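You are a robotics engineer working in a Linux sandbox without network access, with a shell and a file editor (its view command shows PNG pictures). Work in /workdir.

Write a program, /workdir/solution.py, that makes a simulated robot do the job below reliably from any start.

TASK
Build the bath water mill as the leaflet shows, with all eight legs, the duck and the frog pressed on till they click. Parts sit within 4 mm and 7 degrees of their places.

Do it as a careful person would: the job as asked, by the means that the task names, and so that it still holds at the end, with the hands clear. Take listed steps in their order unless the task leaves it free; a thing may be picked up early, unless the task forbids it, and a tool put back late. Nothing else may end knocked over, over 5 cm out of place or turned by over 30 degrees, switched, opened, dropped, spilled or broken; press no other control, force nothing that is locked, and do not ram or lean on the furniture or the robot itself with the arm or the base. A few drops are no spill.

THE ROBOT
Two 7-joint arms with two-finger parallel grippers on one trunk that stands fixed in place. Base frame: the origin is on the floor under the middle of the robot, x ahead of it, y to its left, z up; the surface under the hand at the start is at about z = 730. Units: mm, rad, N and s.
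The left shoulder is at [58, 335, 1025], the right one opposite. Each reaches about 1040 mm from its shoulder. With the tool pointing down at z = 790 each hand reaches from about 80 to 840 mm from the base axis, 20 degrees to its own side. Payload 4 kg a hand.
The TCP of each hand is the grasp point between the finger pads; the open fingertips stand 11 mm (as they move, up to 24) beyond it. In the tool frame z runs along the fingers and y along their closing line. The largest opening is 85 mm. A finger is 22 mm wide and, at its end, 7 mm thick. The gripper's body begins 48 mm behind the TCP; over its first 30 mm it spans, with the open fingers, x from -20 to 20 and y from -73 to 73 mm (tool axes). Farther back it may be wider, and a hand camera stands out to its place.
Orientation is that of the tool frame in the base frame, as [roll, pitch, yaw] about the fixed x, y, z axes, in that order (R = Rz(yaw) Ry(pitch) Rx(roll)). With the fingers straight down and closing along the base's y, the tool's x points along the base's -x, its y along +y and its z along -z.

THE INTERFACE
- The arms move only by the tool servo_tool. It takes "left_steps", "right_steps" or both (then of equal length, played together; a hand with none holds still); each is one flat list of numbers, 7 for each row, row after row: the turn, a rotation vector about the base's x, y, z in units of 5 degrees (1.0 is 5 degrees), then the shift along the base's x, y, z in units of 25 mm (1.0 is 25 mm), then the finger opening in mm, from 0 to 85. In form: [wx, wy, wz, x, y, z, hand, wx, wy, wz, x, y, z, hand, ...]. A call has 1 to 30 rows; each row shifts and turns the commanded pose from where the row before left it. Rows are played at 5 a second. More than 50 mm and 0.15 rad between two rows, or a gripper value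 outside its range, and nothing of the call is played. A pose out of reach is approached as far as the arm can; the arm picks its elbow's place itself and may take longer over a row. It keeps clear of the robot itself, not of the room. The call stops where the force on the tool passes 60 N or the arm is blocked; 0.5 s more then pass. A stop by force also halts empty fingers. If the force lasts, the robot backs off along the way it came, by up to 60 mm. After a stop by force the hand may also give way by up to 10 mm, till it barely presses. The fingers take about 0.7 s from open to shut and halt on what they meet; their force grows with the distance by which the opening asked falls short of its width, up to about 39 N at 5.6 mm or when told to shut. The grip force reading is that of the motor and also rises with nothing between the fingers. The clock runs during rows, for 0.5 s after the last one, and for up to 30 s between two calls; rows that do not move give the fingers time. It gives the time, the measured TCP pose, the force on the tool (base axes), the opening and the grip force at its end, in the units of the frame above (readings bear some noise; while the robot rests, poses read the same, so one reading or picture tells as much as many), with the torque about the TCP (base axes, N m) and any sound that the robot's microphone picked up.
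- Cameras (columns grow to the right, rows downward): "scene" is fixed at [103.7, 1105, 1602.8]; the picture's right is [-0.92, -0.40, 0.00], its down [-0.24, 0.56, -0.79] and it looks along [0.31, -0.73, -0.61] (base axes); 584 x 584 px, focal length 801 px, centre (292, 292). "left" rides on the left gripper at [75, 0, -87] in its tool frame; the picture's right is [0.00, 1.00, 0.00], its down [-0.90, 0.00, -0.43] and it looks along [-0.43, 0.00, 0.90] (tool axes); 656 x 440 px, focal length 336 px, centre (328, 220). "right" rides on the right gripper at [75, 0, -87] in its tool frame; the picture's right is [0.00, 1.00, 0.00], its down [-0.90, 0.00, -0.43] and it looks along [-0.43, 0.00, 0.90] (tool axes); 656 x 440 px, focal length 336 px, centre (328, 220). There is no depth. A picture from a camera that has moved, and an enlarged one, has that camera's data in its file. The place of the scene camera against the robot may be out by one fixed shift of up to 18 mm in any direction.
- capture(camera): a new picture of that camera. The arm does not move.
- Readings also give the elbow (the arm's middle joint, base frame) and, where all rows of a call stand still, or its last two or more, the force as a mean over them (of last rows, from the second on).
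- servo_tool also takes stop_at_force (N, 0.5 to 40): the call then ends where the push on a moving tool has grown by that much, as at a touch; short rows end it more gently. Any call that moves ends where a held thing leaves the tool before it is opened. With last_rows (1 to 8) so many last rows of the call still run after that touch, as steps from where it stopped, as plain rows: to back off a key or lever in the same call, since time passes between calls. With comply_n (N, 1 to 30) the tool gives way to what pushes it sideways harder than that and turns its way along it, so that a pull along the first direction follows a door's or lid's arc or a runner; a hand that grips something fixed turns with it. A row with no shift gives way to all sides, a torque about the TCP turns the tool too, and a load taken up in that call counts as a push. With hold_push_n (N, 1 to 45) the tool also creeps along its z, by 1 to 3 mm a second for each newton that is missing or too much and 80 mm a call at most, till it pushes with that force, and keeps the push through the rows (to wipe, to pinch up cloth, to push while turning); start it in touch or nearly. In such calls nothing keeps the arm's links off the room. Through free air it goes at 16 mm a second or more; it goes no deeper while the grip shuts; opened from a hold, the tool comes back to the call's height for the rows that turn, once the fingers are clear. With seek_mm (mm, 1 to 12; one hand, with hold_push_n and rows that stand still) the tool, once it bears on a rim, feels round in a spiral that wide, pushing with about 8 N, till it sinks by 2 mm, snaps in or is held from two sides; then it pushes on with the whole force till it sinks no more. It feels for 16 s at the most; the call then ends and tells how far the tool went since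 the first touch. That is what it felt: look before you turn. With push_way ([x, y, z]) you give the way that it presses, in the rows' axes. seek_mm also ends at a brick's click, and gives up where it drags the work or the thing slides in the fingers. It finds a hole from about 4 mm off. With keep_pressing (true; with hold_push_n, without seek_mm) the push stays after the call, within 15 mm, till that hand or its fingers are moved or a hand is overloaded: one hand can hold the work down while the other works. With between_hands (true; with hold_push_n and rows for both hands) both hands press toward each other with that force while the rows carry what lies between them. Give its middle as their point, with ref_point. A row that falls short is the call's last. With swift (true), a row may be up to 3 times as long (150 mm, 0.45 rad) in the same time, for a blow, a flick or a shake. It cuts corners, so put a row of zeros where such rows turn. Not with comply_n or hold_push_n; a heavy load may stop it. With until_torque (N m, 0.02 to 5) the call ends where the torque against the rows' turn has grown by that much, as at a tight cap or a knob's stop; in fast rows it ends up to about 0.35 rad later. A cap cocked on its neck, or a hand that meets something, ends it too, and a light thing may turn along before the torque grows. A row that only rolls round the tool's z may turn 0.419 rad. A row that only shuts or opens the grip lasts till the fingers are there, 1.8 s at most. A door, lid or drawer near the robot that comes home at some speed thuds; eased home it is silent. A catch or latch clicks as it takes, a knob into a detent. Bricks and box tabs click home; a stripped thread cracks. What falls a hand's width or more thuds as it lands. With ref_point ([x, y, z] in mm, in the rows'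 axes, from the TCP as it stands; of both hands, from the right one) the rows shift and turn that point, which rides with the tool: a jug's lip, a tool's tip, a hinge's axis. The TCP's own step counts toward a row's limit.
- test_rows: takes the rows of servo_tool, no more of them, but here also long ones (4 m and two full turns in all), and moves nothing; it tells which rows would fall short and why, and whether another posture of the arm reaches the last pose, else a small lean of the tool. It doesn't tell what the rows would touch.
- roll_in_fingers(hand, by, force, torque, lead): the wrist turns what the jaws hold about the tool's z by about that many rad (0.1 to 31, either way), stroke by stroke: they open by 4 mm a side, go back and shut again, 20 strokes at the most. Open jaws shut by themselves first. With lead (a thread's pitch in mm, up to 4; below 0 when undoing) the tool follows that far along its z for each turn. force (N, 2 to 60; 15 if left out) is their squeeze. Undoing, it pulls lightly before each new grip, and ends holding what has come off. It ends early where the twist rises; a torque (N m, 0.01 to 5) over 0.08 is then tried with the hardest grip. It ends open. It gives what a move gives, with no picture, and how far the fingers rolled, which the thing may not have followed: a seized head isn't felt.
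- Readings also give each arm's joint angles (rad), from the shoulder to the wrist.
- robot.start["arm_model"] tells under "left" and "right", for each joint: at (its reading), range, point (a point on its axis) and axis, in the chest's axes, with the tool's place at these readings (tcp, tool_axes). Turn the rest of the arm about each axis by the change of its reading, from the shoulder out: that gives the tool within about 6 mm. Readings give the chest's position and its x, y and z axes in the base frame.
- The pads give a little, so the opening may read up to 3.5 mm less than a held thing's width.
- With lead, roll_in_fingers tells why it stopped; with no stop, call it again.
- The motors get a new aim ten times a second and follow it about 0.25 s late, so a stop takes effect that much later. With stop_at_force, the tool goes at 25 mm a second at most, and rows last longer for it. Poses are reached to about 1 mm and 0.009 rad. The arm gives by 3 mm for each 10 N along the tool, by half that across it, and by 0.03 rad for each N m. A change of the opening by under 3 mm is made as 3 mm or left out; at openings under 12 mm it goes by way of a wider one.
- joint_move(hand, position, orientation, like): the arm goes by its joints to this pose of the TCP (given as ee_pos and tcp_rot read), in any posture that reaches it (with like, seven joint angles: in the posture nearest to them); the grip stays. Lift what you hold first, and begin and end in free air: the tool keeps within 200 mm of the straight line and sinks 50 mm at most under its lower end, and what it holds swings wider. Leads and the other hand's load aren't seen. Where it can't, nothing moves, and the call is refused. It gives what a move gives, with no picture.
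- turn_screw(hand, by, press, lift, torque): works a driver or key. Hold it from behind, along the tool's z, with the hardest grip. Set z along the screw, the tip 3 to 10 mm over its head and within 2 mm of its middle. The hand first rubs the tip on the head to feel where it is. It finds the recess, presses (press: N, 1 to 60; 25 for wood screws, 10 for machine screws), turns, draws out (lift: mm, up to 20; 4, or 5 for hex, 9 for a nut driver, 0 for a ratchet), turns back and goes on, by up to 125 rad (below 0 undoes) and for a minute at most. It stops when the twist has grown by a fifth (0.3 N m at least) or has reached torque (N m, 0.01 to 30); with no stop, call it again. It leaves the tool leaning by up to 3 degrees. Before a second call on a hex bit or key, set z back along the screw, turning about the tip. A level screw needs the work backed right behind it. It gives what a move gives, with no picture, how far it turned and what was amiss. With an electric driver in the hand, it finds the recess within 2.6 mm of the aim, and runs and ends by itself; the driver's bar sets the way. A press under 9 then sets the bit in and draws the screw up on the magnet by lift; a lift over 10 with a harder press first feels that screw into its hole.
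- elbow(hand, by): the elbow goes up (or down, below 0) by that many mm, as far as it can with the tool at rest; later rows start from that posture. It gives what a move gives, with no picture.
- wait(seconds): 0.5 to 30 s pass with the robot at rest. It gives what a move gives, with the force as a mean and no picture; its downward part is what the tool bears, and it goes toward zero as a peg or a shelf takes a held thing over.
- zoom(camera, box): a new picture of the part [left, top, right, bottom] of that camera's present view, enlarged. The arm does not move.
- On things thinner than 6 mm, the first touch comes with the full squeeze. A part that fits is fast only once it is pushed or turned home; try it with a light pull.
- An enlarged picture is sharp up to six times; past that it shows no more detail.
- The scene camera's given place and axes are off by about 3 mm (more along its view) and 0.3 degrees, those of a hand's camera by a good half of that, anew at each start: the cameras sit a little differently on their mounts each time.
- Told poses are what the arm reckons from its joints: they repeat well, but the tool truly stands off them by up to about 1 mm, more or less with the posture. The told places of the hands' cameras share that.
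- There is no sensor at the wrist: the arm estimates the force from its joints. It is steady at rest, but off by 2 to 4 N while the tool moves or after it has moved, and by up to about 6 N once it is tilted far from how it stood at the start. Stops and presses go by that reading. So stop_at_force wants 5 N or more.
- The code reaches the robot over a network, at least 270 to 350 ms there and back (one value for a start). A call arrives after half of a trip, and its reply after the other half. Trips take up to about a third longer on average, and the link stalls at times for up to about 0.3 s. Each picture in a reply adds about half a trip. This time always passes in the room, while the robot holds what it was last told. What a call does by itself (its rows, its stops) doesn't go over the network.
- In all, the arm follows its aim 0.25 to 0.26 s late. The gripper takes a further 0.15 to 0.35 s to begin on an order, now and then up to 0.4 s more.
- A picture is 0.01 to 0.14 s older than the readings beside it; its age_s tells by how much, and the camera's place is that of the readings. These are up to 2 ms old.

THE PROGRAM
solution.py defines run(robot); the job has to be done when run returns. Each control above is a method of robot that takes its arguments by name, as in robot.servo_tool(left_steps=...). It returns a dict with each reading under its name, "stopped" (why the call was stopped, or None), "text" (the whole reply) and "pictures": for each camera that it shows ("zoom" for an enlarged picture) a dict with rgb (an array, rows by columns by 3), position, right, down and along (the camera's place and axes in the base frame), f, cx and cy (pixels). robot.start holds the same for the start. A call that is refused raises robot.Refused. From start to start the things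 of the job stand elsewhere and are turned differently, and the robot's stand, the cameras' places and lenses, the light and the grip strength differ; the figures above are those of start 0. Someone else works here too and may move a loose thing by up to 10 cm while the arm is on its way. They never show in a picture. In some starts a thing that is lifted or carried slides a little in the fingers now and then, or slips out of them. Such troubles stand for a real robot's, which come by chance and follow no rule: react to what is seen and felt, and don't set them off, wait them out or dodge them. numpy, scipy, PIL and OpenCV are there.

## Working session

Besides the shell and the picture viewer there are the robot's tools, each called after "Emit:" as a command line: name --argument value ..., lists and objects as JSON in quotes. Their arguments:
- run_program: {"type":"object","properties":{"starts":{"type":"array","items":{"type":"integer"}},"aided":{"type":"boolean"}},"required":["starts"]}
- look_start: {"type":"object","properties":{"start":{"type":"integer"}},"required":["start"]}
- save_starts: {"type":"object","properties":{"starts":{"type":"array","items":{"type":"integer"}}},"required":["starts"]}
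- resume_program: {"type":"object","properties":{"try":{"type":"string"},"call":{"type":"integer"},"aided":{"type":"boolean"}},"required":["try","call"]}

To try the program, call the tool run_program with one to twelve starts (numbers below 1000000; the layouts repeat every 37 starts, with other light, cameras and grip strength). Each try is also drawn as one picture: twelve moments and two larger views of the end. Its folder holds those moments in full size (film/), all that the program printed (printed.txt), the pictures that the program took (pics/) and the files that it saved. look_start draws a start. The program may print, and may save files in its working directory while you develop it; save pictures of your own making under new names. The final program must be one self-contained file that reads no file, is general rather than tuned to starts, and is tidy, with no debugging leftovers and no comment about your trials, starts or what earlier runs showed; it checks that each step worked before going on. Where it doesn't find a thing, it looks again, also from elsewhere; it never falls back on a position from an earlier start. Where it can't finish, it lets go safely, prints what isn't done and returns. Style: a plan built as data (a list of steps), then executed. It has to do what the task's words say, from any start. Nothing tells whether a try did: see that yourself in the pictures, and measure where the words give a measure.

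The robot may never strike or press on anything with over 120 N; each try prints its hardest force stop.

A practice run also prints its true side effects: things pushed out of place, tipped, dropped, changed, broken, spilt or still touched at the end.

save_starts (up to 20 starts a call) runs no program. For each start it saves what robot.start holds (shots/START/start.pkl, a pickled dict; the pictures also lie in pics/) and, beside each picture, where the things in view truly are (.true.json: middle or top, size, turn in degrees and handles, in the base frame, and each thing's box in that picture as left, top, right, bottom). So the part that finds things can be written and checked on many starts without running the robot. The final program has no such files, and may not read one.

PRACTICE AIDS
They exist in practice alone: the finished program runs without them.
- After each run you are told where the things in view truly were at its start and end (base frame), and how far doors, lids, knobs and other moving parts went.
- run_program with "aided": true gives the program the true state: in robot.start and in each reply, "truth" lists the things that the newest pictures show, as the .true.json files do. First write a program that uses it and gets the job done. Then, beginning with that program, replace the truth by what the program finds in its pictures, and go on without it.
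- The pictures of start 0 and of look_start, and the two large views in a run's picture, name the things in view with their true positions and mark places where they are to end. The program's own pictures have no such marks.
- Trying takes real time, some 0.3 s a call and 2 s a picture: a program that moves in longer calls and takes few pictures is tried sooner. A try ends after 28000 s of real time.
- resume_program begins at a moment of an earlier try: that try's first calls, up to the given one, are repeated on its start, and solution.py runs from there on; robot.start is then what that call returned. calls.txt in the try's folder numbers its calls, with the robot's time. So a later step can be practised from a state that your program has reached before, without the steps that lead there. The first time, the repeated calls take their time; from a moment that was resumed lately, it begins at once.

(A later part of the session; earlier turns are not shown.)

Emit:
run_program --starts '[313,314,315,317,318,320,321,323,324,326,327,329]'

```text
start 313: the program ran to its end; ended at 2895 s after 1427 calls; force stops 0; side effects: none; picture: runs/044_start313/film.png
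truly, at the start (base frame, mm): water mill base middle [482.0, 37.0, 744.0], turned 165.0 degrees; yellow notched beam middle [517.0, 331.0, 755.0], turned -90.0 degrees; yellow notched beam middle [582.0, 331.0, 755.0], turned -90.0 degrees; orange paddle wheel middle [500.0, -166.0, 774.0], turned -80.0 degrees; pink paddle wheel middle [519.0, -271.0, 774.0], turned -80.0 degrees; white mill deck middle [618.0, -229.0, 764.0], turned -80.0 degrees; blue mill hopper middle [347.0, -185.0, 764.0], turned 9.0 degrees; blue mill hopper middle [394.0, -269.0, 766.0], turned -80.0 degrees; red mill leg middle [398.0, 291.0, 748.0], turned 107.0 degrees; green mill leg middle [458.0, 321.0, 749.0], turned -114.0 degrees; red mill leg middle [349.0, 387.0, 746.0], turned -80.0 degrees; green mill leg middle [457.0, 530.0, 741.0], turned 43.0 degrees; red mill leg middle [523.0, 497.0, 741.0], turned -155.0 degrees; green mill leg middle [447.0, 303.0, 768.0], turned -90.0 degrees; red mill leg middle [410.0, 223.0, 749.0], turned -38.0 degrees; green mill leg middle [501.0, 192.0, 745.0], turned -30.0 degrees
truly, at the end (base frame, mm): water mill base middle [482.0, 37.0, 744.0], turned 165.0 degrees; yellow notched beam middle [468.0, -17.0, 813.0], turned -15.0 degrees; yellow notched beam middle [487.0, 52.0, 813.0], turned -15.0 degrees; orange paddle wheel middle [518.0, 7.0, 812.0], turned 165.0 degrees; pink paddle wheel middle [436.0, 28.0, 812.0], turned 165.0 degrees; white mill deck middle [477.0, 18.0, 888.0], turned -15.0 degrees; blue mill hopper middle [533.0, 3.0, 887.0], turned -44.0 degrees; blue mill hopper middle [421.0, 32.0, 887.0], turned 70.0 degrees; red mill leg middle [395.0, 77.0, 777.0], turned -36.0 degrees; green mill leg middle [395.0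, 77.0, 851.0], turned 89.0 degrees; red mill leg middle [578.0, 28.0, 777.0], turned 149.0 degrees; green mill leg middle [560.0, -42.0, 851.0], turned 43.0 degrees; red mill leg middle [560.0, -42.0, 777.0], turned -145.0 degrees; green mill leg middle [579.0, 28.0, 851.0], turned -14.0 degrees; red mill leg middle [376.0, 7.0, 777.0], turned -139.0 degrees; green mill leg middle [376.0, 7.0, 851.0], turned -74.0 degrees
17 done; Step 2: the red leg slipped out. Step 4: the pink wheel slipped out. Step 5: the green leg slipped out. Step 5: the green leg slipped out. Step 5: the green leg is not held fit for its seat. Step 8: the fingers missed the duck. Step 8: the duck is not where it was. Step 8: the duck is not where it w [2894 c1426] END real 1827

start 314: the program ran to its end; ended at 1911 s after 981 calls; force stops 0; side effects: none; picture: runs/044_start314/film.png
truly, at the start (base frame, mm): water mill base middle [565.0, 30.0, 744.0], turned -90.0 degrees; yellow notched beam middle [560.0, 320.0, 755.0], turned -90.0 degrees; yellow notched beam middle [625.0, 320.0, 755.0], turned -90.0 degrees; orange paddle wheel middle [559.0, -171.0, 774.0], turned -87.0 degrees; pink paddle wheel middle [522.0, -289.0, 773.0], turned 4.0 degrees; white mill deck middle [704.0, -329.0, 760.0], turned 80.0 degrees; blue mill hopper middle [405.0, -114.0, 756.0], turned -85.0 degrees; blue mill hopper middle [412.0, -273.0, 764.0], turned -7.0 degrees; red mill leg middle [412.0, 293.0, 748.0], turned -53.0 degrees; green mill leg middle [405.0, 457.0, 740.0], turned 64.0 degrees; red mill leg middle [495.0, 465.0, 743.0], turned 177.0 degrees; green mill leg middle [467.0, 370.0, 748.0], turned 21.0 degrees; red mill leg middle [548.0, 489.0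, 741.0], turned 140.0 degrees; green mill leg middle [521.0, 264.0, 748.0], turned -6.0 degrees; red mill leg middle [610.0, 181.0, 740.0], turned 7.0 degrees; green mill leg middle [403.0, 177.0, 740.0], turned 155.0 degrees
truly, at the end (base frame, mm): water mill base middle [565.0, 31.0, 744.0], turned -89.0 degrees; yellow notched beam middle [621.0, 32.0, 813.0], turned -89.0 degrees; yellow notched beam middle [549.0, 31.0, 813.0], turned -90.0 degrees; orange paddle wheel middle [585.0, 74.0, 812.0], turned 91.0 degrees; pink paddle wheel middle [587.0, -11.0, 812.0], turned -89.0 degrees; white mill deck middle [585.0, 31.0, 888.0], turned 91.0 degrees; blue mill hopper middle [584.0, 89.0, 887.0], turned -91.0 degrees; blue mill hopper middle [586.0, -27.0, 887.0], turned -56.0 degrees; red mill leg middle [620.0, 127.0, 777.0], turned 146.0 degrees; green mill leg middle [550.0, -64.0, 851.0], turned -64.0 degrees; red mill leg middle [548.0, 126.0, 777.0], turned 70.0 degrees; green mill leg middle [622.0, -63.0, 851.0], turned -143.0 degrees; red mill leg middle [622.0, -63.0, 777.0], turned 22.0 degrees; green mill leg middle [620.0, 127.0, 851.0], turned 76.0 degrees; red mill leg middle [550.0, -64.0, 777.0], turned 84.0 degrees; green mill leg middle [548.0, 126.0, 851.0], turned -74.0 degrees
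17 done; Step 3: the beam has moved. Step 3: the beam is not where it was. The mill is built. [1911 c979] END real 1384

start 315: the program ran to its end; ended at 1515 s after 818 calls; force stops 0; side effects: none; picture: runs/044_start315/film.png
truly, at the start (base frame, mm): water mill base middle [548.0, 112.0, 744.0], turned 7.0 degrees; yellow notched beam middle [610.0, 420.0, 755.0], turned -90.0 degrees; yellow notched beam middle [675.0, 420.0, 755.0], turned -90.0 degrees; orange paddle wheel middle [600.0, -77.0, 774.0], turned -90.0 degrees; pink paddle wheel middle [600.0, -184.0, 774.0], turned -90.0 degrees; white mill deck middle [705.0, -160.0, 764.0], turned -90.0 degrees; blue mill hopper middle [451.0, -41.0, 764.0], turned -108.0 degrees; blue mill hopper middle [443.0, -179.0, 764.0], turned 97.0 degrees; red mill leg middle [526.0, 375.0, 749.0], turned -156.0 degrees; green mill leg middle [537.0, 414.0, 748.0], turned -102.0 degrees; red mill leg middle [467.0, 492.0, 748.0], turned -152.0 degrees; green mill leg middle [566.0, 543.0, 748.0], turned -163.0 degrees; red mill leg middle [460.0, 561.0, 745.0], turned 159.0 degrees; green mill leg middle [511.0, 539.0, 748.0], turned -138.0 degrees; red mill leg middle [531.0, 284.0, 746.0], turned -136.0 degrees; green mill leg middle [643.0, 274.0, 740.0], turned -163.0 degrees
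truly, at the end (base frame, mm): water mill base middle [548.0, 112.0, 744.0], turned 7.0 degrees; yellow notched beam middle [541.0, 168.0, 814.0], turned 7.0 degrees; yellow notched beam middle [551.0, 96.0, 814.0], turned 7.0 degrees; orange paddle wheel middle [503.0, 127.0, 812.0], turned -173.0 degrees; pink paddle wheel middle [589.0, 136.0, 812.0], turned -173.0 degrees; white mill deck middle [546.0, 131.0, 888.0], turned 7.0 degrees; blue mill hopper middle [603.0, 139.0, 887.0], turned 34.0 degrees; blue mill hopper middle [488.0, 124.0, 887.0], turned -179.0 degrees; red mill leg middle [447.0, 156.0, 777.0], turned 60.0 degrees; green mill leg middle [456.0, 84.0, 851.0], turned -7.0 degrees; red mill leg middle [636.0, 179.0, 777.0], turned 78.0 degrees; green mill leg middle [645.0, 107.0, 851.0], turned 77.0 degrees; red mill leg middle [456.0, 84.0, 777.0], turned 117.0 degrees; green mill leg middle [636.0, 179.0, 851.0], turned 108.0 degrees; red mill leg middle [645.0, 108.0, 777.0], turned -167.0 degrees; green mill leg middle [447.0, 156.0, 851.0], turned 66.0 degrees
17 done; The mill is built. [1515 c818] END real 1091

start 317: the program ran to its end; ended at 1880 s after 971 calls; force stops 0; side effects: none; picture: runs/044_start317/film.png
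truly, at the start (base frame, mm): water mill base middle [430.0, 100.0, 744.0], turned -5.0 degrees; yellow notched beam middle [499.0, 381.0, 755.0], turned -86.0 degrees; yellow notched beam middle [567.0, 334.0, 755.0], turned 87.0 degrees; orange paddle wheel middle [493.0, -121.0, 774.0], turned -88.0 degrees; pink paddle wheel middle [497.0, -228.0, 774.0], turned -88.0 degrees; white mill deck middle [601.0, -199.0, 764.0], turned -88.0 degrees; blue mill hopper middle [410.0, -142.0, 755.0], turned 50.0 degrees; blue mill hopper middle [373.0, -209.0, 766.0], turned -88.0 degrees; green mill leg middle [438.0, 437.0, 748.0], turned 61.0 degrees; red mill leg middle [446.0, 370.0, 748.0], turned -87.0 degrees; green mill leg middle [410.0, 521.0, 740.0], turned 94.0 degrees; red mill leg middle [354.0, 353.0, 748.0], turned 35.0 degrees; green mill leg middle [431.0, 348.0, 768.0], turned -85.0 degrees; red mill leg middle [337.0, 294.0, 746.0], turned 113.0 degrees; green mill leg middle [432.0, 256.0, 748.0], turned 37.0 degrees; yellow duck figure middle [333.0, -305.0, 754.0], turned -37.0 degrees
truly, at the end (base frame, mm): water mill base middle [430.0, 98.0, 744.0], turned -6.0 degrees; yellow notched beam middle [428.0, 82.0, 813.0], turned 174.0 degrees; yellow notched beam middle [435.0, 154.0, 813.0], turned -6.0 degrees; orange paddle wheel middle [389.0, 123.0, 812.0], turned -6.0 degrees; pink paddle wheel middle [475.0, 114.0, 812.0], turned -6.0 degrees; white mill deck middle [432.0, 117.0, 888.0], turned -6.0 degrees; blue mill hopper middle [375.0, 122.0, 887.0], turned 103.0 degrees; blue mill hopper middle [489.0, 111.0, 887.0], turned -146.0 degrees; red mill leg middle [334.0, 92.0, 777.0], turned 85.0 degrees; green mill leg middle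 [341.0, 164.0, 851.0], turned 63.0 degrees; red mill leg middle [523.0, 73.0, 777.0], turned -29.0 degrees; green mill leg middle [333.0, 92.0, 851.0], turned 74.0 degrees; red mill leg middle [341.0, 164.0, 777.0], turned -99.0 degrees; green mill leg middle [530.0, 144.0, 851.0], turned 20.0 degrees; red mill leg middle [530.0, 144.0, 777.0], turned -7.0 degrees; green mill leg middle [522.0, 73.0, 851.0], turned -71.0 degrees
17 done; Step 8: the duck is not held fit for its seat. The mill is built. [1880 c970] END real 1319

start 318: the program ran to its end; ended at 1748 s after 930 calls; force stops 0; side effects: none; picture: runs/044_start318/film.png
truly, at the start (base frame, mm): water mill base middle [526.0, 96.0, 744.0], turned -154.0 degrees; yellow notched beam middle [510.0, 370.0, 755.0], turned -90.0 degrees; yellow notched beam middle [575.0, 370.0, 755.0], turned -90.0 degrees; orange paddle wheel middle [500.0, -127.0, 774.0], turned -90.0 degrees; pink paddle wheel middle [500.0, -234.0, 774.0], turned -90.0 degrees; white mill deck middle [605.0, -210.0, 764.0], turned -90.0 degrees; blue mill hopper middle [387.0, -80.0, 764.0], turned 7.0 degrees; blue mill hopper middle [341.0, -237.0, 764.0], turned -55.0 degrees; red mill leg middle [483.0, 512.0, 740.0], turned -2.0 degrees; green mill leg middle [539.0, 510.0, 745.0], turned 149.0 degrees; red mill leg middle [367.0, 427.0, 748.0], turned 137.0 degrees; green mill leg middle [364.0, 473.0, 749.0], turned -21.0 degrees; red mill leg middle [416.0, 483.0, 749.0], turned -81.0 degrees; green mill leg middle [478.0, 344.0, 748.0], turned -9.0 degrees; red mill leg middle [318.0, 387.0, 740.0], turned 110.0 degrees; green mill leg middle [341.0, 243.0, 740.0], turned -174.0 degrees
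truly, at the end (base frame, mm): water mill base middle [527.0, 97.0, 744.0], turned -154.0 degrees; yellow notched beam middle [520.0, 111.0, 813.0], turned -154.0 degrees; yellow notched beam middle [551.0, 46.0, 813.0], turned 26.0 degrees; orange paddle wheel middle [574.0, 97.0, 812.0], turned 26.0 degrees; pink paddle wheel middle [497.0, 59.0, 812.0], turned 25.0 degrees; white mill deck middle [536.0, 79.0, 888.0], turned 25.0 degrees; blue mill hopper middle [589.0, 103.0, 887.0], turned 96.0 degrees; blue mill hopper middle [484.0, 54.0, 887.0], turned 66.0 degrees; red mill leg middle [435.0, 70.0, 777.0], turned 39.0 degrees; green mill leg middle [466.0, 6.0, 851.0], turned -90.0 degrees; red mill leg middle [606.0, 152.0, 777.0], turned 72.0 degrees; green mill leg middle [435.0, 70.0, 851.0], turned 142.0 degrees; red mill leg middle [637.0, 87.0, 777.0], turned 82.0 degrees; green mill leg middle [637.0, 87.0, 851.0], turned 89.0 degrees; red mill leg middle [466.0, 5.0, 777.0], turned 146.0 degrees; green mill leg middle [606.0, 153.0, 851.0], turned 109.0 degrees
17 done; Step 8: the frog is not held fit for its seat. The mill is built. [1747 c930] END real 1394

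start 320: the program did not end by itself; ended at 44 s after 28 calls; force stops 0; side effects: none; picture: runs/044_start320/film.png
truly, at the start (base frame, mm): water mill base middle [555.0, -81.0, 744.0], turned -4.0 degrees; yellow notched beam middle [560.0, 220.0, 755.0], turned -90.0 degrees; yellow notched beam middle [625.0, 220.0, 755.0], turned -90.0 degrees; orange paddle wheel middle [532.0, -285.0, 774.0], turned -81.0 degrees; pink paddle wheel middle [548.0, -391.0, 774.0], turned -81.0 degrees; white mill deck middle [648.0, -351.0, 764.0], turned -81.0 degrees; blue mill hopper middle [396.0, -240.0, 756.0], turned -73.0 degrees; blue mill hopper middle [468.0, -363.0, 755.0], turned 172.0 degrees; red mill leg middle [385.0, 314.0, 740.0], turned 174.0 degrees; green mill leg middle [621.0, 376.0, 740.0], turned 137.0 degrees; red mill leg middle [474.0, 367.0, 740.0], turned -1.0 degrees; green mill leg middle [490.0, 248.0, 768.0], turned -90.0 degrees; red mill leg middle [506.0, 210.0, 748.0], turned 14.0 degrees; green mill leg middle [379.0, 243.0, 740.0], turned -2.0 degrees; red mill leg middle [380.0, 34.0, 741.0], turned -145.0 degrees; green mill leg middle [461.0, 46.0, 741.0], turned 31.0 degrees
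truly, at the end (base frame, mm): water mill base middle [555.0, -81.0, 744.0], turned -4.0 degrees; yellow notched beam middle [560.0, 220.0, 755.0], turned -90.0 degrees; yellow notched beam middle [625.0, 220.0, 755.0], turned -90.0 degrees; orange paddle wheel middle [532.0, -285.0, 774.0], turned -81.0 degrees; pink paddle wheel middle [548.0, -391.0, 774.0], turned -81.0 degrees; white mill deck middle [648.0, -351.0, 764.0], turned -81.0 degrees; blue mill hopper middle [396.0, -240.0, 756.0], turned -73.0 degrees; blue mill hopper middle [468.0, -363.0, 755.0], turned 172.0 degrees; red mill leg middle [385.0, 314.0, 740.0], turned 174.0 degrees; green mill leg middle [621.0, 376.0, 740.0], turned 137.0 degrees; red mill leg middle [474.0, 367.0, 740.0], turned -1.0 degrees; green mill leg middle [490.0, 248.0, 768.0], turned -90.0 degrees; red mill leg middle [506.0, 210.0, 748.0], turned 14.0 degrees; green mill leg middle [379.0, 243.0, 740.0], turned -2.0 degrees; red mill leg middle [380.0, 34.0, 741.0], turned -145.0 degrees; green mill leg middle [461.0, 46.0, 741.0], turned 31.0 degrees

start 321: the program ran to its end; ended at 1926 s after 980 calls; force stops 0; side effects: none; picture: runs/044_start321/film.png
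truly, at the start (base frame, mm): water mill base middle [572.0, 8.0, 744.0], turned 166.0 degrees; yellow notched beam middle [617.0, 269.0, 755.0], turned -91.0 degrees; yellow notched beam middle [660.0, 320.0, 755.0], turned 85.0 degrees; orange paddle wheel middle [615.0, -237.0, 774.0], turned -94.0 degrees; pink paddle wheel middle [561.0, -334.0, 774.0], turned 85.0 degrees; white mill deck middle [735.0, -310.0, 764.0], turned -90.0 degrees; blue mill hopper middle [487.0, -144.0, 747.0], turned -44.0 degrees; blue mill hopper middle [456.0, -311.0, 764.0], turned -155.0 degrees; red mill leg middle [554.0, 380.0, 748.0], turned 38.0 degrees; green mill leg middle [567.0, 425.0, 740.0], turned 114.0 degrees; red mill leg middle [467.0, 318.0, 748.0], turned -161.0 degrees; green mill leg middle [570.0, 328.0, 748.0], turned 62.0 degrees; red mill leg middle [494.0, 419.0, 743.0], turned 176.0 degrees; green mill leg middle [607.0, 417.0, 740.0], turned -54.0 degrees; red mill leg middle [523.0, 108.0, 740.0], turned -104.0 degrees; green mill leg middle [435.0, 227.0, 740.0], turned -80.0 degrees
truly, at the end (base frame, mm): water mill base middle [572.0, 7.0, 744.0], turned 166.0 degrees; yellow notched beam middle [559.0, -48.0, 813.0], turned -14.0 degrees; yellow notched beam middle [577.0, 22.0, 813.0], turned -14.0 degrees; orange paddle wheel middle [610.0, -23.0, 812.0], turned -14.0 degrees; pink paddle wheel middle [526.0, -2.0, 812.0], turned 166.0 degrees; white mill deck middle [568.0, -12.0, 888.0], turned -14.0 degrees; blue mill hopper middle [512.0, 1.0, 887.0], turned -3.0 degrees; blue mill hopper middle [624.0, -27.0, 887.0], turned 10.0 degrees; red mill leg middle [484.0, 45.0, 777.0], turned 100.0 degrees; green mill leg middle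 [484.0, 45.0, 851.0], turned 162.0 degrees; red mill leg middle [669.0, 0.0, 777.0], turned 80.0 degrees; green mill leg middle [669.0, 0.0, 851.0], turned -54.0 degrees; red mill leg middle [652.0, -70.0, 777.0], turned -66.0 degrees; green mill leg middle [467.0, -26.0, 851.0], turned 168.0 degrees; red mill leg middle [467.0, -25.0, 777.0], turned -125.0 degrees; green mill leg middle [651.0, -70.0, 851.0], turned -151.0 degrees
17 done; Step 2: the red leg has moved. Step 2: the red leg is not where it was. The mill is built. [1926 c980] END real 1417

start 323: the program did not end by itself; ended at 233 s after 86 calls; force stops 0; side effects: none; picture: runs/044_start323/film.png
truly, at the start (base frame, mm): water mill base middle [569.0, -12.0, 744.0], turned 85.0 degrees; yellow notched beam middle [565.0, 263.0, 755.0], turned -92.0 degrees; yellow notched beam middle [630.0, 261.0, 755.0], turned -92.0 degrees; orange paddle wheel middle [587.0, -229.0, 774.0], turned -92.0 degrees; pink paddle wheel middle [584.0, -336.0, 774.0], turned -92.0 degrees; white mill deck middle [690.0, -314.0, 764.0], turned -92.0 degrees; blue mill hopper middle [413.0, -178.0, 756.0], turned 107.0 degrees; blue mill hopper middle [462.0, -308.0, 766.0], turned -92.0 degrees; red mill leg middle [638.0, 446.0, 741.0], turned 34.0 degrees; green mill leg middle [384.0, 292.0, 742.0], turned -114.0 degrees; red mill leg middle [516.0, 263.0, 749.0], turned -74.0 degrees; green mill leg middle [462.0, 349.0, 749.0], turned 2.0 degrees; red mill leg middle [398.0, 439.0, 740.0], turned 82.0 degrees; green mill leg middle [447.0, 474.0, 741.0], turned -45.0 degrees; red mill leg middle [387.0, 138.0, 740.0], turned -64.0 degrees; green mill leg middle [434.0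, 119.0, 744.0], turned -143.0 degrees
truly, at the end (base frame, mm): water mill base middle [530.0, -7.0, 744.0], turned 78.0 degrees; yellow notched beam middle [565.0, 263.0, 755.0], turned -92.0 degrees; yellow notched beam middle [630.0, 261.0, 755.0], turned -92.0 degrees; orange paddle wheel middle [587.0, -229.0, 774.0], turned -92.0 degrees; pink paddle wheel middle [584.0, -336.0, 774.0], turned -92.0 degrees; white mill deck middle [690.0, -314.0, 764.0], turned -92.0 degrees; blue mill hopper middle [413.0, -178.0, 756.0], turned 107.0 degrees; blue mill hopper middle [462.0, -308.0, 766.0], turned -92.0 degrees; red mill leg middle [638.0, 446.0, 741.0], turned 34.0 degrees; green mill leg middle [384.0, 292.0, 742.0], turned -114.0 degrees; red mill leg middle [516.0, 263.0, 749.0], turned -74.0 degrees; green mill leg middle [462.0, 349.0, 749.0], turned 2.0 degrees; red mill leg middle [398.0, 439.0, 740.0], turned 82.0 degrees; green mill leg middle [447.0, 474.0, 741.0], turned -45.0 degrees; red mill leg middle [387.0, 138.0, 740.0], turned -64.0 degrees; green mill leg middle [434.0, 119.0, 744.0], turned -143.0 degrees

start 324: the program ran to its end; ended at 1942 s after 1030 calls; force stops 0; side effects: none; picture: runs/044_start324/film.png
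truly, at the start (base frame, mm): water mill base middle [475.0, 87.0, 744.0], turned 0.0 degrees; yellow notched beam middle [532.0, 407.0, 755.0], turned -95.0 degrees; yellow notched beam middle [583.0, 371.0, 755.0], turned -96.0 degrees; orange paddle wheel middle [500.0, -127.0, 774.0], turned -90.0 degrees; pink paddle wheel middle [500.0, -234.0, 774.0], turned -90.0 degrees; white mill deck middle [656.0, -275.0, 760.0], turned 69.0 degrees; blue mill hopper middle [309.0, -120.0, 747.0], turned -24.0 degrees; blue mill hopper middle [377.0, -210.0, 766.0], turned -90.0 degrees; red mill leg middle [403.0, 475.0, 768.0], turned -96.0 degrees; green mill leg middle [476.0, 438.0, 748.0], turned -80.0 degrees; red mill leg middle [367.0, 436.0, 748.0], turned -118.0 degrees; green mill leg middle [438.0, 511.0, 748.0], turned -152.0 degrees; red mill leg middle [420.0, 393.0, 748.0], turned -161.0 degrees; green mill leg middle [343.0, 375.0, 740.0], turned -180.0 degrees; red mill leg middle [311.0, 302.0, 740.0], turned 150.0 degrees; green mill leg middle [299.0, 381.0, 741.0], turned 180.0 degrees
truly, at the end (base frame, mm): water mill base middle [476.0, 87.0, 744.0], turned 1.0 degrees; yellow notched beam middle [476.0, 71.0, 813.0], turned 1.0 degrees; yellow notched beam middle [475.0, 143.0, 813.0], turned -179.0 degrees; orange paddle wheel middle [432.0, 107.0, 812.0], turned -179.0 degrees; pink paddle wheel middle [518.0, 108.0, 812.0], turned -179.0 degrees; white mill deck middle [476.0, 108.0, 888.0], turned -179.0 degrees; blue mill hopper middle [418.0, 107.0, 887.0], turned 40.0 degrees; blue mill hopper middle [534.0, 108.0, 887.0], turned 169.0 degrees; red mill leg middle [571.0, 72.0, 777.0], turned -144.0 degrees; green mill leg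 middle [381.0, 70.0, 851.0], turned -134.0 degrees; red mill leg middle [570.0, 144.0, 777.0], turned 106.0 degrees; green mill leg middle [571.0, 72.0, 851.0], turned 67.0 degrees; red mill leg middle [381.0, 70.0, 777.0], turned -165.0 degrees; green mill leg middle [380.0, 142.0, 851.0], turned -91.0 degrees; red mill leg middle [380.0, 142.0, 777.0], turned 58.0 degrees; green mill leg middle [570.0, 144.0, 851.0], turned -69.0 degrees
17 done; Step 8: the right hand fell short. Step 8: the duck slipped out. The mill is built. [1942 c1030] END real 1303

start 326: the program ran to its end; ended at 1707 s after 911 calls; force stops 0; side effects: none; picture: runs/044_start326/film.png
truly, at the start (base frame, mm): water mill base middle [573.0, 124.0, 744.0], turned -2.0 degrees; yellow notched beam middle [560.0, 420.0, 755.0], turned -90.0 degrees; yellow notched beam middle [625.0, 420.0, 755.0], turned -90.0 degrees; orange paddle wheel middle [570.0, -88.0, 774.0], turned -101.0 degrees; pink paddle wheel middle [549.0, -193.0, 774.0], turned -101.0 degrees; white mill deck middle [657.0, -190.0, 764.0], turned -101.0 degrees; blue mill hopper middle [439.0, -23.0, 764.0], turned -138.0 degrees; blue mill hopper middle [397.0, -148.0, 764.0], turned 25.0 degrees; red mill leg middle [423.0, 572.0, 743.0], turned 39.0 degrees; green mill leg middle [486.0, 480.0, 748.0], turned 40.0 degrees; red mill leg middle [466.0, 430.0, 749.0], turned 101.0 degrees; green mill leg middle [581.0, 562.0, 745.0], turned 36.0 degrees; red mill leg middle [523.0, 433.0, 749.0], turned 2.0 degrees; green mill leg middle [490.0, 392.0, 768.0], turned -90.0 degrees; red mill leg middle [381.0, 550.0, 740.0], turned -83.0 degrees; green mill leg middle [377.0, 393.0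, 740.0], turned 110.0 degrees
truly, at the end (base frame, mm): water mill base middle [573.0, 123.0, 744.0], turned -3.0 degrees; yellow notched beam middle [576.0, 179.0, 814.0], turned 177.0 degrees; yellow notched beam middle [572.0, 107.0, 814.0], turned 177.0 degrees; orange paddle wheel middle [531.0, 145.0, 812.0], turned -3.0 degrees; pink paddle wheel middle [617.0, 141.0, 812.0], turned 178.0 degrees; white mill deck middle [574.0, 142.0, 888.0], turned -3.0 degrees; blue mill hopper middle [632.0, 139.0, 887.0], turned 158.0 degrees; blue mill hopper middle [516.0, 145.0, 887.0], turned 17.0 degrees; red mill leg middle [670.0, 175.0, 777.0], turned -114.0 degrees; green mill leg middle [481.0, 183.0, 851.0], turned 53.0 degrees; red mill leg middle [477.0, 111.0, 777.0], turned -147.0 degrees; green mill leg middle [667.0, 103.0, 851.0], turned -160.0 degrees; red mill leg middle [480.0, 183.0, 777.0], turned -97.0 degrees; green mill leg middle [670.0, 175.0, 851.0], turned -57.0 degrees; red mill leg middle [667.0, 103.0, 777.0], turned -145.0 degrees; green mill leg middle [477.0, 111.0, 851.0], turned -145.0 degrees
17 done; The mill is built. [1707 c911] END real 1280

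start 327: the program ran to its end; ended at 2528 s after 1262 calls; force stops 0; side effects: none; picture: runs/044_start327/film.png
truly, at the start (base frame, mm): water mill base middle [526.0, 83.0, 744.0], turned 71.0 degrees; yellow notched beam middle [610.0, 370.0, 755.0], turned -90.0 degrees; yellow notched beam middle [675.0, 370.0, 755.0], turned -90.0 degrees; orange paddle wheel middle [582.0, -134.0, 774.0], turned -92.0 degrees; pink paddle wheel middle [577.0, -241.0, 774.0], turned -92.0 degrees; white mill deck middle [683.0, -221.0, 764.0], turned -92.0 degrees; blue mill hopper middle [494.0, -126.0, 755.0], turned 136.0 degrees; blue mill hopper middle [482.0, -236.0, 764.0], turned -105.0 degrees; red mill leg middle [497.0, 441.0, 748.0], turned -68.0 degrees; green mill leg middle [541.0, 309.0, 748.0], turned 53.0 degrees; red mill leg middle [476.0, 373.0, 749.0], turned 57.0 degrees; green mill leg middle [564.0, 380.0, 749.0], turned -34.0 degrees; red mill leg middle [479.0, 306.0, 749.0], turned 72.0 degrees; green mill leg middle [594.0, 575.0, 741.0], turned 68.0 degrees; red mill leg middle [416.0, 275.0, 740.0], turned 118.0 degrees; green mill leg middle [541.0, 256.0, 749.0], turned 86.0 degrees
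truly, at the end (base frame, mm): water mill base middle [531.0, 88.0, 744.0], turned 71.0 degrees; yellow notched beam middle [545.0, 83.0, 814.0], turned -109.0 degrees; yellow notched beam middle [478.0, 107.0, 813.0], turned -110.0 degrees; orange paddle wheel middle [497.0, 55.0, 812.0], turned -110.0 degrees; pink paddle wheel middle [526.0, 136.0, 812.0], turned -110.0 degrees; white mill deck middle [512.0, 95.0, 888.0], turned -109.0 degrees; blue mill hopper middle [492.0, 40.0, 887.0], turned 124.0 degrees; blue mill hopper middle [531.0, 149.0, 887.0], turned 105.0 degrees; red mill leg middle [446.0, 17.0, 777.0], turned -165.0 degrees; green mill leg middle [514.0, -7.0, 851.0], turned -164.0 degrees; red mill leg middle [514.0, -7.0, 777.0], turned -151.0 degrees; green mill leg middle [577.0, 172.0, 851.0], turned 87.0 degrees; red mill leg middle [577.0, 172.0, 777.0], turned 105.0 degrees; green mill leg middle [446.0, 17.0, 851.0], turned 146.0 degrees; red mill leg middle [509.0, 196.0, 777.0], turned 66.0 degrees; green mill leg middle [510.0, 196.0, 851.0], turned 72.0 degrees
18 done; Step 2: the red leg does not go onto its seat. Step 4: the orange wheel is not where it was. Step 4: the orange wheel is not where it was. Step 5: no free way for the left hand. Step 4: the pink wheel is not where it was. The mill is built. [2528 c1262] END real 1679

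start 329: the program ran to its end; ended at 1617 s after 906 calls; force stops 0; side effects: none; picture: runs/044_start329/film.png
truly, at the start (base frame, mm): water mill base middle [550.0, 80.0, 744.0], turned -6.0 degrees; yellow notched beam middle [545.0, 355.0, 755.0], turned 82.0 degrees; yellow notched beam middle [625.0, 370.0, 755.0], turned -90.0 degrees; orange paddle wheel middle [502.0, -121.0, 773.0], turned -42.0 degrees; pink paddle wheel middle [534.0, -226.0, 774.0], turned -87.0 degrees; white mill deck middle [637.0, -195.0, 764.0], turned -87.0 degrees; blue mill hopper middle [374.0, -111.0, 764.0], turned 120.0 degrees; blue mill hopper middle [381.0, -220.0, 764.0], turned 179.0 degrees; red mill leg middle [421.0, 462.0, 748.0], turned -59.0 degrees; green mill leg middle [487.0, 553.0, 740.0], turned -80.0 degrees; red mill leg middle [421.0, 335.0, 748.0], turned 3.0 degrees; green mill leg middle [567.0, 517.0, 740.0], turned -31.0 degrees; red mill leg middle [458.0, 414.0, 748.0], turned 57.0 degrees; green mill leg middle [504.0, 373.0, 748.0], turned 44.0 degrees; red mill leg middle [404.0, 223.0, 742.0], turned -171.0 degrees; green mill leg middle [380.0, 295.0, 740.0], turned 58.0 degrees
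truly, at the end (base frame, mm): water mill base middle [551.0, 80.0, 744.0], turned -6.0 degrees; yellow notched beam middle [549.0, 63.0, 813.0], turned 174.0 degrees; yellow notched beam middle [557.0, 135.0, 813.0], turned 174.0 degrees; orange paddle wheel middle [510.0, 104.0, 812.0], turned -6.0 degrees; pink paddle wheel middle [595.0, 95.0, 812.0], turned 174.0 degrees; white mill deck middle [553.0, 100.0, 888.0], turned 174.0 degrees; blue mill hopper middle [610.0, 93.0, 887.0], turned -47.0 degrees; blue mill hopper middle [496.0, 105.0, 887.0], turned -40.0 degrees; red mill leg middle [462.0, 145.0, 777.0], turned 82.0 degrees; green mill leg middle [651.0, 125.0, 851.0], turned 30.0 degrees; red mill leg middle [454.0, 73.0, 777.0], turned -56.0 degrees; green mill leg middle [454.0, 73.0, 851.0], turned -154.0 degrees; red mill leg middle [643.0, 54.0, 777.0], turned 59.0 degrees; green mill leg middle [643.0, 54.0, 851.0], turned -50.0 degrees; red mill leg middle [651.0, 126.0, 777.0], turned 67.0 degrees; green mill leg middle [462.0, 145.0, 851.0], turned 84.0 degrees
17 done; Step 5: the green leg is not held fit for its seat. The mill is built. [1617 c906] END real 1190
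```

```bash
cd /workdir; for s in 320 323; do echo == $s; ls runs/044_start$s | head -20; cat runs/044_start$s/printed.txt | tail -20 | cut -c1-250; tail -12 runs/044_start$s/log.txt | cut -c1-200; tail -4 runs/044_start$s/calls.txt; done; free -m; cat /sys/fs/cgroup/memory.max /sys/fs/cgroup/memory.peak /sys/fs/cgroup/memory.events 2>/dev/null
```

```text
== 320
calls.txt
film
film.png
log.txt
pics
printed.txt
solution.py
[44 c28] STOCK lea:[958, -93, 861] bas:[554, -80, 745] leg:[536, 221, 737] whe:[538, -367, 743] dec:[647, -350, 764] ora:[530, -284, 773] pin:[546, -390, 773] bea:[624, 221, 757] bea:[560, 221, 756] h
25 37.1 s capture
26 40.2 s servo_tool
27 40.5 s capture
28 43.9 s servo_tool
== 323
calls.txt
f0034_watch0.jpg
film
film.png
log.txt
pics
printed.txt
solution.py
[42 c28] STOCK lea:[981, 29, 861] bas:[568, -11, 745] leg:[540, 265, 737] whe:[579, -312, 743] dec:[689, -314, 765] ora:[585, -229, 773] pin:[583, -336, 773] bea:[564, 264, 755] bea:[629, 262, 755] ho
[92 c34]    watch 0.98/512 mv=[-0.8 -2.3 -0. ] rot=[ 0. -0.  0.] [-0.  -0.1  0.1  0.9  1.5 -0.5]
[117 c41]    shut 10.0 F [ 1.4 -0.4  2.3]
[123 c42]    let go at [570.2 -66.7 774.4] F [ 1.4 -1.6  1.1] part None
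[232 c86] STOCK lea:[981, 29, 861] bas:[529, -6, 745] leg:[540, 265, 737] whe:[579, -312, 743] dec:[689, -314, 764] ora:[586, -229, 773] pin:[583, -336, 774] bea:[564, 264, 755] bea:[629, 261, 755] ho
83 216.8 s capture
84 224.5 s joint_move
85 231.3 s joint_move
86 232.4 s servo_tool
               total        used        free      shared  buff/cache   available
Mem:            3984         436        3071          13         772        3548
Swap:              0           0           0
```

```bash
cd /workdir && sed -n '1,150p' src/60_bench.py; grep -n "LOW\|SIZE\|\.layers\|patches" src/*.py | grep -v 42_relief
```

```text
# ---------------------------------------------------------------- the table as the robot knows it

CONTENTS = [LEAFLET, BASE, LEG_BOARD, WHEEL_BOARD, DECK, ORANGE_WHEEL, PINK_WHEEL, BEAM, BEAM, HOPPER, HOPPER, DUCK,
            *[RED_LEG] * 4, *[GREEN_LEG] * 4, FROG]
HOVERS = np.array([25, 50, 80, 110, 140, 180, 230])


class Bench:
    """Keeps track of all things, looks at them, and moves the hands through free air."""

    def __init__(self, robot):
        readings = dict(robot.start)
        self.hands = [Hand(robot, side, readings) for side in ('left', 'right')]
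        self.hands[0].other, self.hands[1].other = self.hands[1], self.hands[0]
        self.things = [Thing(kind) for kind in CONTENTS]
        self.base, self.table, self.surveys = self.things[CONTENTS.index(BASE)], None, 0

    def known(self, *without):
        return [t for t in self.things if t.pose is not None and t not in without]

    def loose(self):
        return [t for t in self.known() if t.kind in HANDLING and t.step is None]

    def built(self):
        return [self.base] + [t for t in self.things if t.step is not None]

    def relief(self, *without):
        return Relief(self.known(*without, *(hand.held for hand in self.hands)))

    def put_mill(self, where):
        change = where @ inverse(self.base.pose)
        for thing in self.built():
            thing.pose = change @ thing.pose
        self.base.pose = where

    # -- moving

    def hovers(self, hand, relief, tool, like):
        """Free ways out from a tool pose, up or up and back: (length, pose, the posture there nearest to like)."""
        found = [(0, tool, like)]
        for way, extra in ((EZ, 0), (unit(EZ - 1.5 * tool[:3, 2] * (1, 1, 0)), 20)):
            tools = shifted(tool, np.outer(HOVERS, way))
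            postures, room, _ = hand.chain.postures(tools)
            nearest = (np.abs(postures - like).sum(-1) + 99 * (room < 0.05)).argmin(1)
            track = shifted(tool, np.outer(np.arange(0, HOVERS[-1] + 1, 5), way))
            free = np.minimum.accumulate(relief.clearance(track, hand.body))
            found += [(mm + extra, tools[i], postures[i, k]) for i, (mm, k) in enumerate(zip(HOVERS, nearest))
                      if room[i, k] > 0.05 and np.abs(postures[i, k] - like).max() < 1.2
                      and (not extra or (way[2] < 0.98 and free[mm // 5] >= free[0]))]
        return found

    def is_free(self, hand, relief, path, spare=15):
        """Whether a line of postures keeps off the other arm, the trunk and all things, with some mm to spare."""
        tools, elbows, _ = hand.chain.forward(path)
        bones, body = hand.chain.bones(tools, elbows), hand.body
        body = Skin(body.points, np.maximum(body.coarseness, (spare + 7) / 4))
        least = min(ARMS_APART - 35 + spare, separation(hand.bones, hand.other.bones) - 5)
        return (separation(bones, hand.other.bones).min() > least and bones[:, 6:, 0].min() > 115 + spare
                and relief.clearance(shifted(tools, -spare * EZ), body).min() > 4)

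    def route(self, hand, relief, tool, posture, goal):
        """The lowest way up, across by the joints and down to a pose: (pose to rise to, posture to go to), or None."""
        postures, room, _ = hand.chain.postures(goal[None])
        swivel = hand.ease(goal[None], 0)[1][0]
        ends = self.hovers(hand, relief, goal, postures[0, swivel]) if room[0, swivel] > 0.05 else []
        pairs = itertools.product(self.hovers(hand, relief, tool, posture), ends)
        for (_, above, start), (_, _, end) in sorted(pairs, key=lambda pair: pair[0][0] + pair[1][0]):
            if self.is_free(hand, relief, line(start, end)):
                return above, end
        return None

    def routes(self, hand, relief, goal):
        """One route to a pose, or else two by way of a place high up, or none."""
        direct = self.route(hand, relief, hand.tool, hand.posture, goal)
        if direct:
            return [direct]
        places = grid((480, 380), (0, -130, 130), [1060]) + goal[1, 3] * EY
        for via in [*pose(places, goal[:3, :3]), pose((430, 280 * hand.sign, 1080), DOWN)]:
            first = self.route(hand, relief, hand.tool, hand.posture, via)
            second = first and self.route(hand, relief, hand.chain.forward(first[1])[0], first[1], goal)
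            if second:
                return [first, second]
        return []

    def cross(self, hand, relief, above, end):
        """Follows a route; tells whether it could."""
        if apart(hand.tool, above)[0] > 5:
            hand.glide(above)
        path = line(hand.posture, end)
        pieces = np.array_split(path[1:], int(np.abs(end - hand.posture)[:6].max() / 0.9) + 1)
        return self.is_free(hand, relief, path, 5) and all(map(hand.swing, pieces))

    def unwind(self, hand, relief):
        """Rises a little, and brings the arm into a roomy posture for the same tool pose."""
        hand.back_off(30)
        (postures,), (room,), _ = hand.chain.postures(hand.tool[None])
        for k in np.argsort(0.05 * np.abs(postures - hand.posture).sum(1) - np.minimum(room, 0.3)):
            path = line(hand.posture, postures[k])
            if room[k] > 0 and self.is_free(hand, relief, path, 5) and hand.swing(path[-1:]):
                return

    def travel(self, hand, goal, guard=None):
        """Takes a hand to a pose, from above."""
        relief = self.relief()
        for _ in range(4):
            routes = self.routes(hand, relief, goal)
            if routes and all(self.cross(hand, relief, *route) for route in routes):
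                return hand.go(goal, guard=guard)
            self.unwind(hand, relief)
        hand.shunned.append(goal)
        raise Mishap(f'no free way for the {hand.side} hand')

    def choose_posts(self):
        """Each hand's post is off to its side, from where its camera sees the mill."""
        for hand in self.hands:
            headings = hand.sign * np.arange(85, 126, 10)
            tools = viewpoints(self.base.middle + 70 * EZ, (480, 560, 640), (52, 60), headings, twists=(0,))
            outward = hand.sign * tools[:, 1, 3]
            hand.other.post, kept = None, hand.other.post
            cost, swivel = hand.ease(tools, 0)
            hand.other.post = kept
            low = self.relief().clearance(shifted(tools, -60 * EZ), hand_skin(WIDE)) < 4
            k = np.argmin(cost + np.abs(outward - 430) / 60 + 9 * low)
            hand.post, hand.bias = tools[k], None
            hand.post_bones = hand.chain.bones(tools[k], hand.chain.postures(tools[k:k + 1])[2][0, swivel[k]])

    def park(self, hand):
        if max(apart(hand.tool, hand.post)) > 8:
            self.travel(hand, hand.post)
        if hand.held is None:
            hand.fingers(WIDE)

    # -- looking

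    def overview(self):
        """Pictures from a lattice of places high over the table, a little elsewhere each time."""
        free = [hand for hand in self.hands if hand.held is None]
        dx, dy = [(0, 0), (-50, 70), (40, -60)][self.surveys % 3]
        columns = (450, 150) if len(free) == 2 else (400, 140, -80)
        places = [(x, y) for k, x in enumerate((310, 460, 610)) for y in (columns if k % 2 == 0 else columns[::-1])]
        views = []
        for hand in self.hands:
            if self.surveys:
                self.park(hand)
            else:
                hand.go(pose((450, 450 * hand.sign, HIGH + 20), DOWN), 45)
        for hand in free:
            pictures = []
            for x, y in places:
                goal = pose((x + dx, (y + dy) * hand.sign, HIGH), DOWN)
src/20_shapes.py:3:OTHER, WOOD, TAN, RED, PINK, ORANGE, YELLOW, GREEN, TEAL, BLUE, WHITE, DARK, RUST = range(13)
src/20_shapes.py:101:    return Shape([(YELLOW, c) for c in solids])
src/20_shapes.py:133:    return Shape([(YELLOW, body), (YELLOW, rod(14, 0, 11.2)), (YELLOW, ball((10.23,) * 3, (10.5, 0, 40.2))),
src/20_shapes.py:134:                  (YELLOW, ball((6.05, 5.2, 5.2), (-20.6, 0, 30.3))), (ORANGE, ball((6, 5, 2.8), (21, 0, 38.5)))])
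src/30_vision.py:6:    (YELLOW, 37, 62, 0.67), (YELLOW, 41.5, 62, 0.52), (YELLOW, 43, 55, 0.43), (GREEN, 68, 145, 0.25),
src/30_vision.py:8:PAINTS = (RED, PINK, ORANGE, YELLOW, GREEN, TEAL, BLUE, RUST)
src/35_search.py:28:    STEP, LOW, SPREAD = 4.0, np.array([170.0, -620.0, TABLE - 2]), (860, 1360)
src/35_search.py:32:        self.points = (grid(*map(np.arange, self.size)) * self.STEP + self.LOW).astype('f4')
src/35_search.py:51:        patches = ndimage.label(wood)[0]
src/35_search.py:52:        cells = np.argwhere(patches == np.bincount(patches[wood], minlength=1).argmax())
src/35_search.py:53:        corners = cells[ConvexHull(cells).vertices] * self.STEP + self.LOW[:2]
src/35_search.py:62:        low, high = (np.clip((c - self.LOW) / self.STEP, 0, self.size).astype(int)
src/35_search.py:87:            cells = apply((pose(0.5 - self.LOW / self.STEP, np.eye(3) / self.STEP) @ poses).astype('f4'), spots)
```

```bash
cd /workdir && cat src/35_search.py; cat dev/resume.py
```

```text
# ---------------------------------------------------------------- finding things

RANDOM = np.random.default_rng(0)


def spread_out(points, count):
    """An evenly spread choice of points."""
    chosen, gap = [], np.full(len(points), np.inf)
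    for _ in range(count):
        chosen.append(points[gap.argmax()])
        gap = np.minimum(gap, np.linalg.norm(points - chosen[-1], axis=1))
    return np.array(chosen)


@functools.lru_cache(None)
def probes(kind):
    """Points inside a thing and points round it; for what lies flat, just above the table."""
    low, high = kind.shape.corners.min(0) - 12, kind.shape.corners.max(0) + 12
    if not kind.tumbled:
        low[2], high[2], high[0] = 6, 6, min(high[0], 150)
    points = RANDOM.uniform(low, high, (12000, 3))
    gap = kind.shape.beyond(points)
    return spread_out(points[gap < np.median(gap[gap < 0]) / 2], 50), spread_out(points[(gap > 5) & (gap < 10)], 50)


class Votes:
    """What colours a set of views sees at each point of a lattice over the table."""
    STEP, LOW, SPREAD = 4.0, np.array([170.0, -620.0, TABLE - 2]), (860, 1360)

    def __init__(self, views, height):
        self.size = (np.array([*self.SPREAD, height]) / self.STEP).astype(int)
        self.points = (grid(*map(np.arange, self.size)) * self.STEP + self.LOW).astype('f4')
        self.views = [copy.copy(v) for v in views]
        self.labels = np.stack([v.at(self.points) for v in views])
        self.open = np.ones(self.size, bool)
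        self.open[[0, -1]] = self.open[:, [0, -1]] = self.open[:, :, [0, -1]] = False

    def share(self, *colours):
        """The share of the views that see one of these colours, among those that see the point at all."""
        some = np.flatnonzero(np.any([(self.labels == c).any(0) for c in colours], 0) & self.open.ravel())
        labels = np.stack([v.at(self.points[some]) for v in self.views])
        share = np.zeros(self.size, 'f4')
        share.flat[some] = np.isin(labels, colours).sum(0) / np.maximum(np.sum(labels != DARK, 0), 2)
        return share

    def table(self):
        """The part of the table top that is in view, as a prism."""
        labels = self.labels[:, 1::self.size[2]]
        wood = np.isin(labels, (WOOD, TAN, *PAINTS)).sum(0) > 0.7 * np.sum(labels != DARK, 0)
        wood = ndimage.binary_opening(wood.reshape(self.size[:2]), iterations=3)
        patches = ndimage.label(wood)[0]
        cells = np.argwhere(patches == np.bincount(patches[wood], minlength=1).argmax())
        corners = cells[ConvexHull(cells).vertices] * self.STEP + self.LOW[:2]
        return solid(WOOD, np.array([(*c, z) for c in corners for z in (0, 3000)]))

    def keep_over(self, table):
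        self.open &= (beyond(table.planes, self.points[::self.size[2]]) < 15).reshape(*self.size[:2], 1)

    def strike_out(self, thing):
        """Takes a known thing's room and pixels out of the vote."""
        corners = apply(thing.pose, thing.shape.corners)
        low, high = (np.clip((c - self.LOW) / self.STEP, 0, self.size).astype(int)
                     for c in (corners.min(0), corners.max(0) + 2 * self.STEP))
        box = tuple(map(slice, low, high))
        self.open[box] &= thing.shape.beyond(self.points.reshape(*self.size, 3)[box], thing.pose) > 1
        for view in self.views if thing.shape.colour != TAN else ():
            mask = np.zeros(view.label.shape, 'u1')
            for s in silhouettes(thing.shape.solids, thing.pose, view):
                cv2.fillConvexPoly(mask, np.clip(view.pixels(s.corners) + 1.5, -2e4, 2e4).astype('i4'), 1)
            mask = (cv2.dilate(mask, np.ones((7, 7), 'u1')) > 0) & (view.label == thing.shape.colour)
            view.label = np.where(mask, np.uint8(DARK), view.label)

    def guesses(self, kind, count):
        """Poses at which a kind's shape is filled with its colour and not surrounded by it, best first."""
        inner, outer = probes(kind)
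        support = self.share(kind.shape.colour) ** 2
        if not kind.tumbled:
            support = ndimage.uniform_filter(self.share(kind.shape.colour) - self.share(WOOD), (3, 3, 1))
        support = support.ravel()
        strong = np.flatnonzero(support > 0.3)
        if len(strong) < 10:
            return []
        spots, weights = np.r_[inner, outer].astype('f4'), np.repeat([1 / len(inner), -0.5 / len(outer)], 50)
        strides = np.array([self.size[1] * self.size[2], self.size[2], 1])

        def score(poses):
            cells = apply((pose(0.5 - self.LOW / self.STEP, np.eye(3) / self.STEP) @ poses).astype('f4'), spots)
            return support[np.clip(cells.astype('i4'), 0, self.size - 1) @ strides] @ weights

        n = 12000
        rot = turn(EZ, RANDOM.uniform(*kind.headings, n))
        tumbled = RANDOM.random(n) < kind.tumbled
        rot[tumbled] = Rotation.random(n, RANDOM).as_matrix()[tumbled]
        at = self.points[RANDOM.choice(strong, n)] - (rot @ inner[RANDOM.integers(50, size=n), :, None])[..., 0]
        loose = np.array([1, 1, 1, 1, 1, 1] if kind.tumbled else [0, 0, 1, 1, 1, 0])
        at[:, 2] = at[:, 2] if kind.tumbled else TABLE
        poses = pose(at, rot)
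        poses = poses[np.argsort(-score(poses))[:50]]
        for size in np.geomspace(np.clip(kind.shape.reach / 8, 5, 16), 1.2, 12):
            steps = RANDOM.normal(size=(len(poses), 24, 6)) * loose * size * np.repeat([1.2 / kind.shape.reach, 1], 3)
            steps[:, 0] = 0
            rot = exp_rot(steps[..., :3].reshape(-1, 3)).reshape(-1, 24, 3, 3) @ poses[:, None, :3, :3]
            tries = pose(point(poses, kind.shape.middle)[:, None] + steps[..., 3:] - rot @ kind.shape.middle, rot)
            scores = score(tries)
            poses = tries[np.arange(len(tries)), scores.argmax(1)]
        chosen = []
        for where in poses[np.argsort(-scores.max(1))]:
            if len(chosen) < count and not any(kind.alike(where, other, 8, 30) for other in chosen):
                chosen.append(where)
        return chosen


def seeing(views, kind, where):
    """The views that show some of a thing."""
    spots = apply(where, probes(kind)[0])
    return [v for v in views if np.mean(v.at(spots) != DARK) > 0.15]


def filled(kind, where, views):
    """At how many of its inner points the views see a thing's colour."""
    spots = apply(where, probes(kind)[0])
    return sum(np.sum(PASSES_FOR[v.at(spots), kind.shape.colour]) for v in views)


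def settled(kind, where):
    """The nearest pose in which a kind with flat sides would rest on one."""
    if not kind.boxy:
        return where
    up = max(np.r_[where[:3, :3].T, -where[:3, :3].T], key=lambda way: way[2])
    return turned(where, align(up, EZ), point(where, kind.shape.middle))


def oddness(kind, where, others):
    """A penalty for poses that are sunk into the table or into other things, upside down or on an edge."""
    shape, middle = kind.shape, point(where, kind.shape.middle)
    corners, core = apply(where, shape.corners), apply(where, probes(kind)[0])
    near = [t for t in others if kind.tumbled and t.shape.colour != TAN
            and np.linalg.norm(t.middle - middle) < shape.reach + t.shape.reach]
    depths = [-t.shape.beyond(corners, t.pose).min() for t in near if shape.reach < 40]
    sunk = max([TABLE - corners[:, 2].min()] + depths)
    shared = max((np.mean(t.shape.beyond(core, t.pose) < 0) for t in near), default=0)
    rarely_flipped = kind is DECK or (kind is HOPPER and corners[:, 2].min() > TABLE + 25)
    upside_down = (where[2, 2] < -0.8) * (0.2 if rarely_flipped else 0.06)
    askew = apart(where, settled(kind, where))[1]
    return 0.04 * max(sunk - 2.5, 0) + max(shared - 0.2, 0) + upside_down + 0.004 * np.clip(askew - 4, 0, 20)


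def refine(kind, where, views, others, reaches=COARSE, spread=FREE):
    """The best outline fit near a pose, also trying the poses that look much the same."""
    views = seeing(views, kind, where)

    def tried(start, level=False):
        limits = np.minimum(spread, LEVEL if level else FREE) if kind.tumbled else FLAT
        found = fit(kind.shape, start, views, others, limits, reaches)
        return found._replace(share=found.share - oddness(kind, found.pose, others))

    def worth(found):
        return found.share * (found.count + 1) ** 0.3

    best = tried(where)
    for _ in range(3 if len(kind.lookalikes) else 0):
        if best.share < 0.25 or (best.share > 0.88 and len(kind.twins) > 1):
            break
        rival = max((tried(settled(kind, best.pose) @ t, kind.boxy) for t in kind.lookalikes), key=worth)
        if worth(rival) < 1.02 * worth(best):
            break
        best = rival
    return best


def search(kind, votes, views, others):
    """The best fit of a kind of thing anywhere in the views, or None."""
    best = Fit(None, kind.sure / 2, 0)
    for _ in range(3):
        for where in votes.guesses(kind, 6):
            found = refine(kind, where, views, others)
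            if found.count > 30 and found.share > best.share:
                best = found
            if best.share > kind.sure:
                return best
        if best.share > 0.75 * kind.sure:
            break
    return best if best.count else None


def front_forward(where, views):
    """Turns the base's pose round if its lettering is on the other side."""
    ways = [where, where @ pose(rot=turn(EZ, 180))]
    return max(ways, key=lambda t: sum(np.sum(v.at(apply(t, LETTERING)) == WHITE) for v in views))


# resume.py RUN CALL [extra code] -> tmp/r.py
from world import *
import base64
run,call=sys.argv[1],int(sys.argv[2]); R=Rec(run)
if os.path.exists(R.d+'/states.pkl'):
    S=pickle.load(open(R.d+'/states.pkl','rb')); print(list(S)) if call not in S else 0; st=S[call]
else:
    r=[r for r in R.r if r['call']>=call and r['kind']][0]; b=job_at(run,r['call'],r['tag'])
    for h in b.hands: h.gain=wood_gain([load(f) for f in sorted(glob.glob(R.d+f'/pics/0[0-9][0-9]_{h.side}.png'))[1:10]])
    st=dict(things=[(t.pose,t.step and PLAN.index(t.step),bool(t.step and t.step.clicks)) for t in b.things],table=b.table.corners,
      hands=[dict(mount=h.mount,gain=h.gain,post=h.post,post_bones=h.post_bones,bias=None,lens=dict(f=h.lens['f'],cx=h.lens['cx'],cy=h.lens['cy'],rgb=np.zeros((440,656,0)))) for h in b.hands],
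      start={k:v for k,v in b.hands[0].readings.items() if k in('arm_model','chest position','chest axes')})
st['call']=call
open('/workdir/tmp/r.py','w').write(f"RESUME={base64.b64encode(pickle.dumps(st))!r}\n"+'\n'.join(sys.argv[3:])+'\n')
print(sum(k is not None for _,k,_ in st['things']),'built')
```

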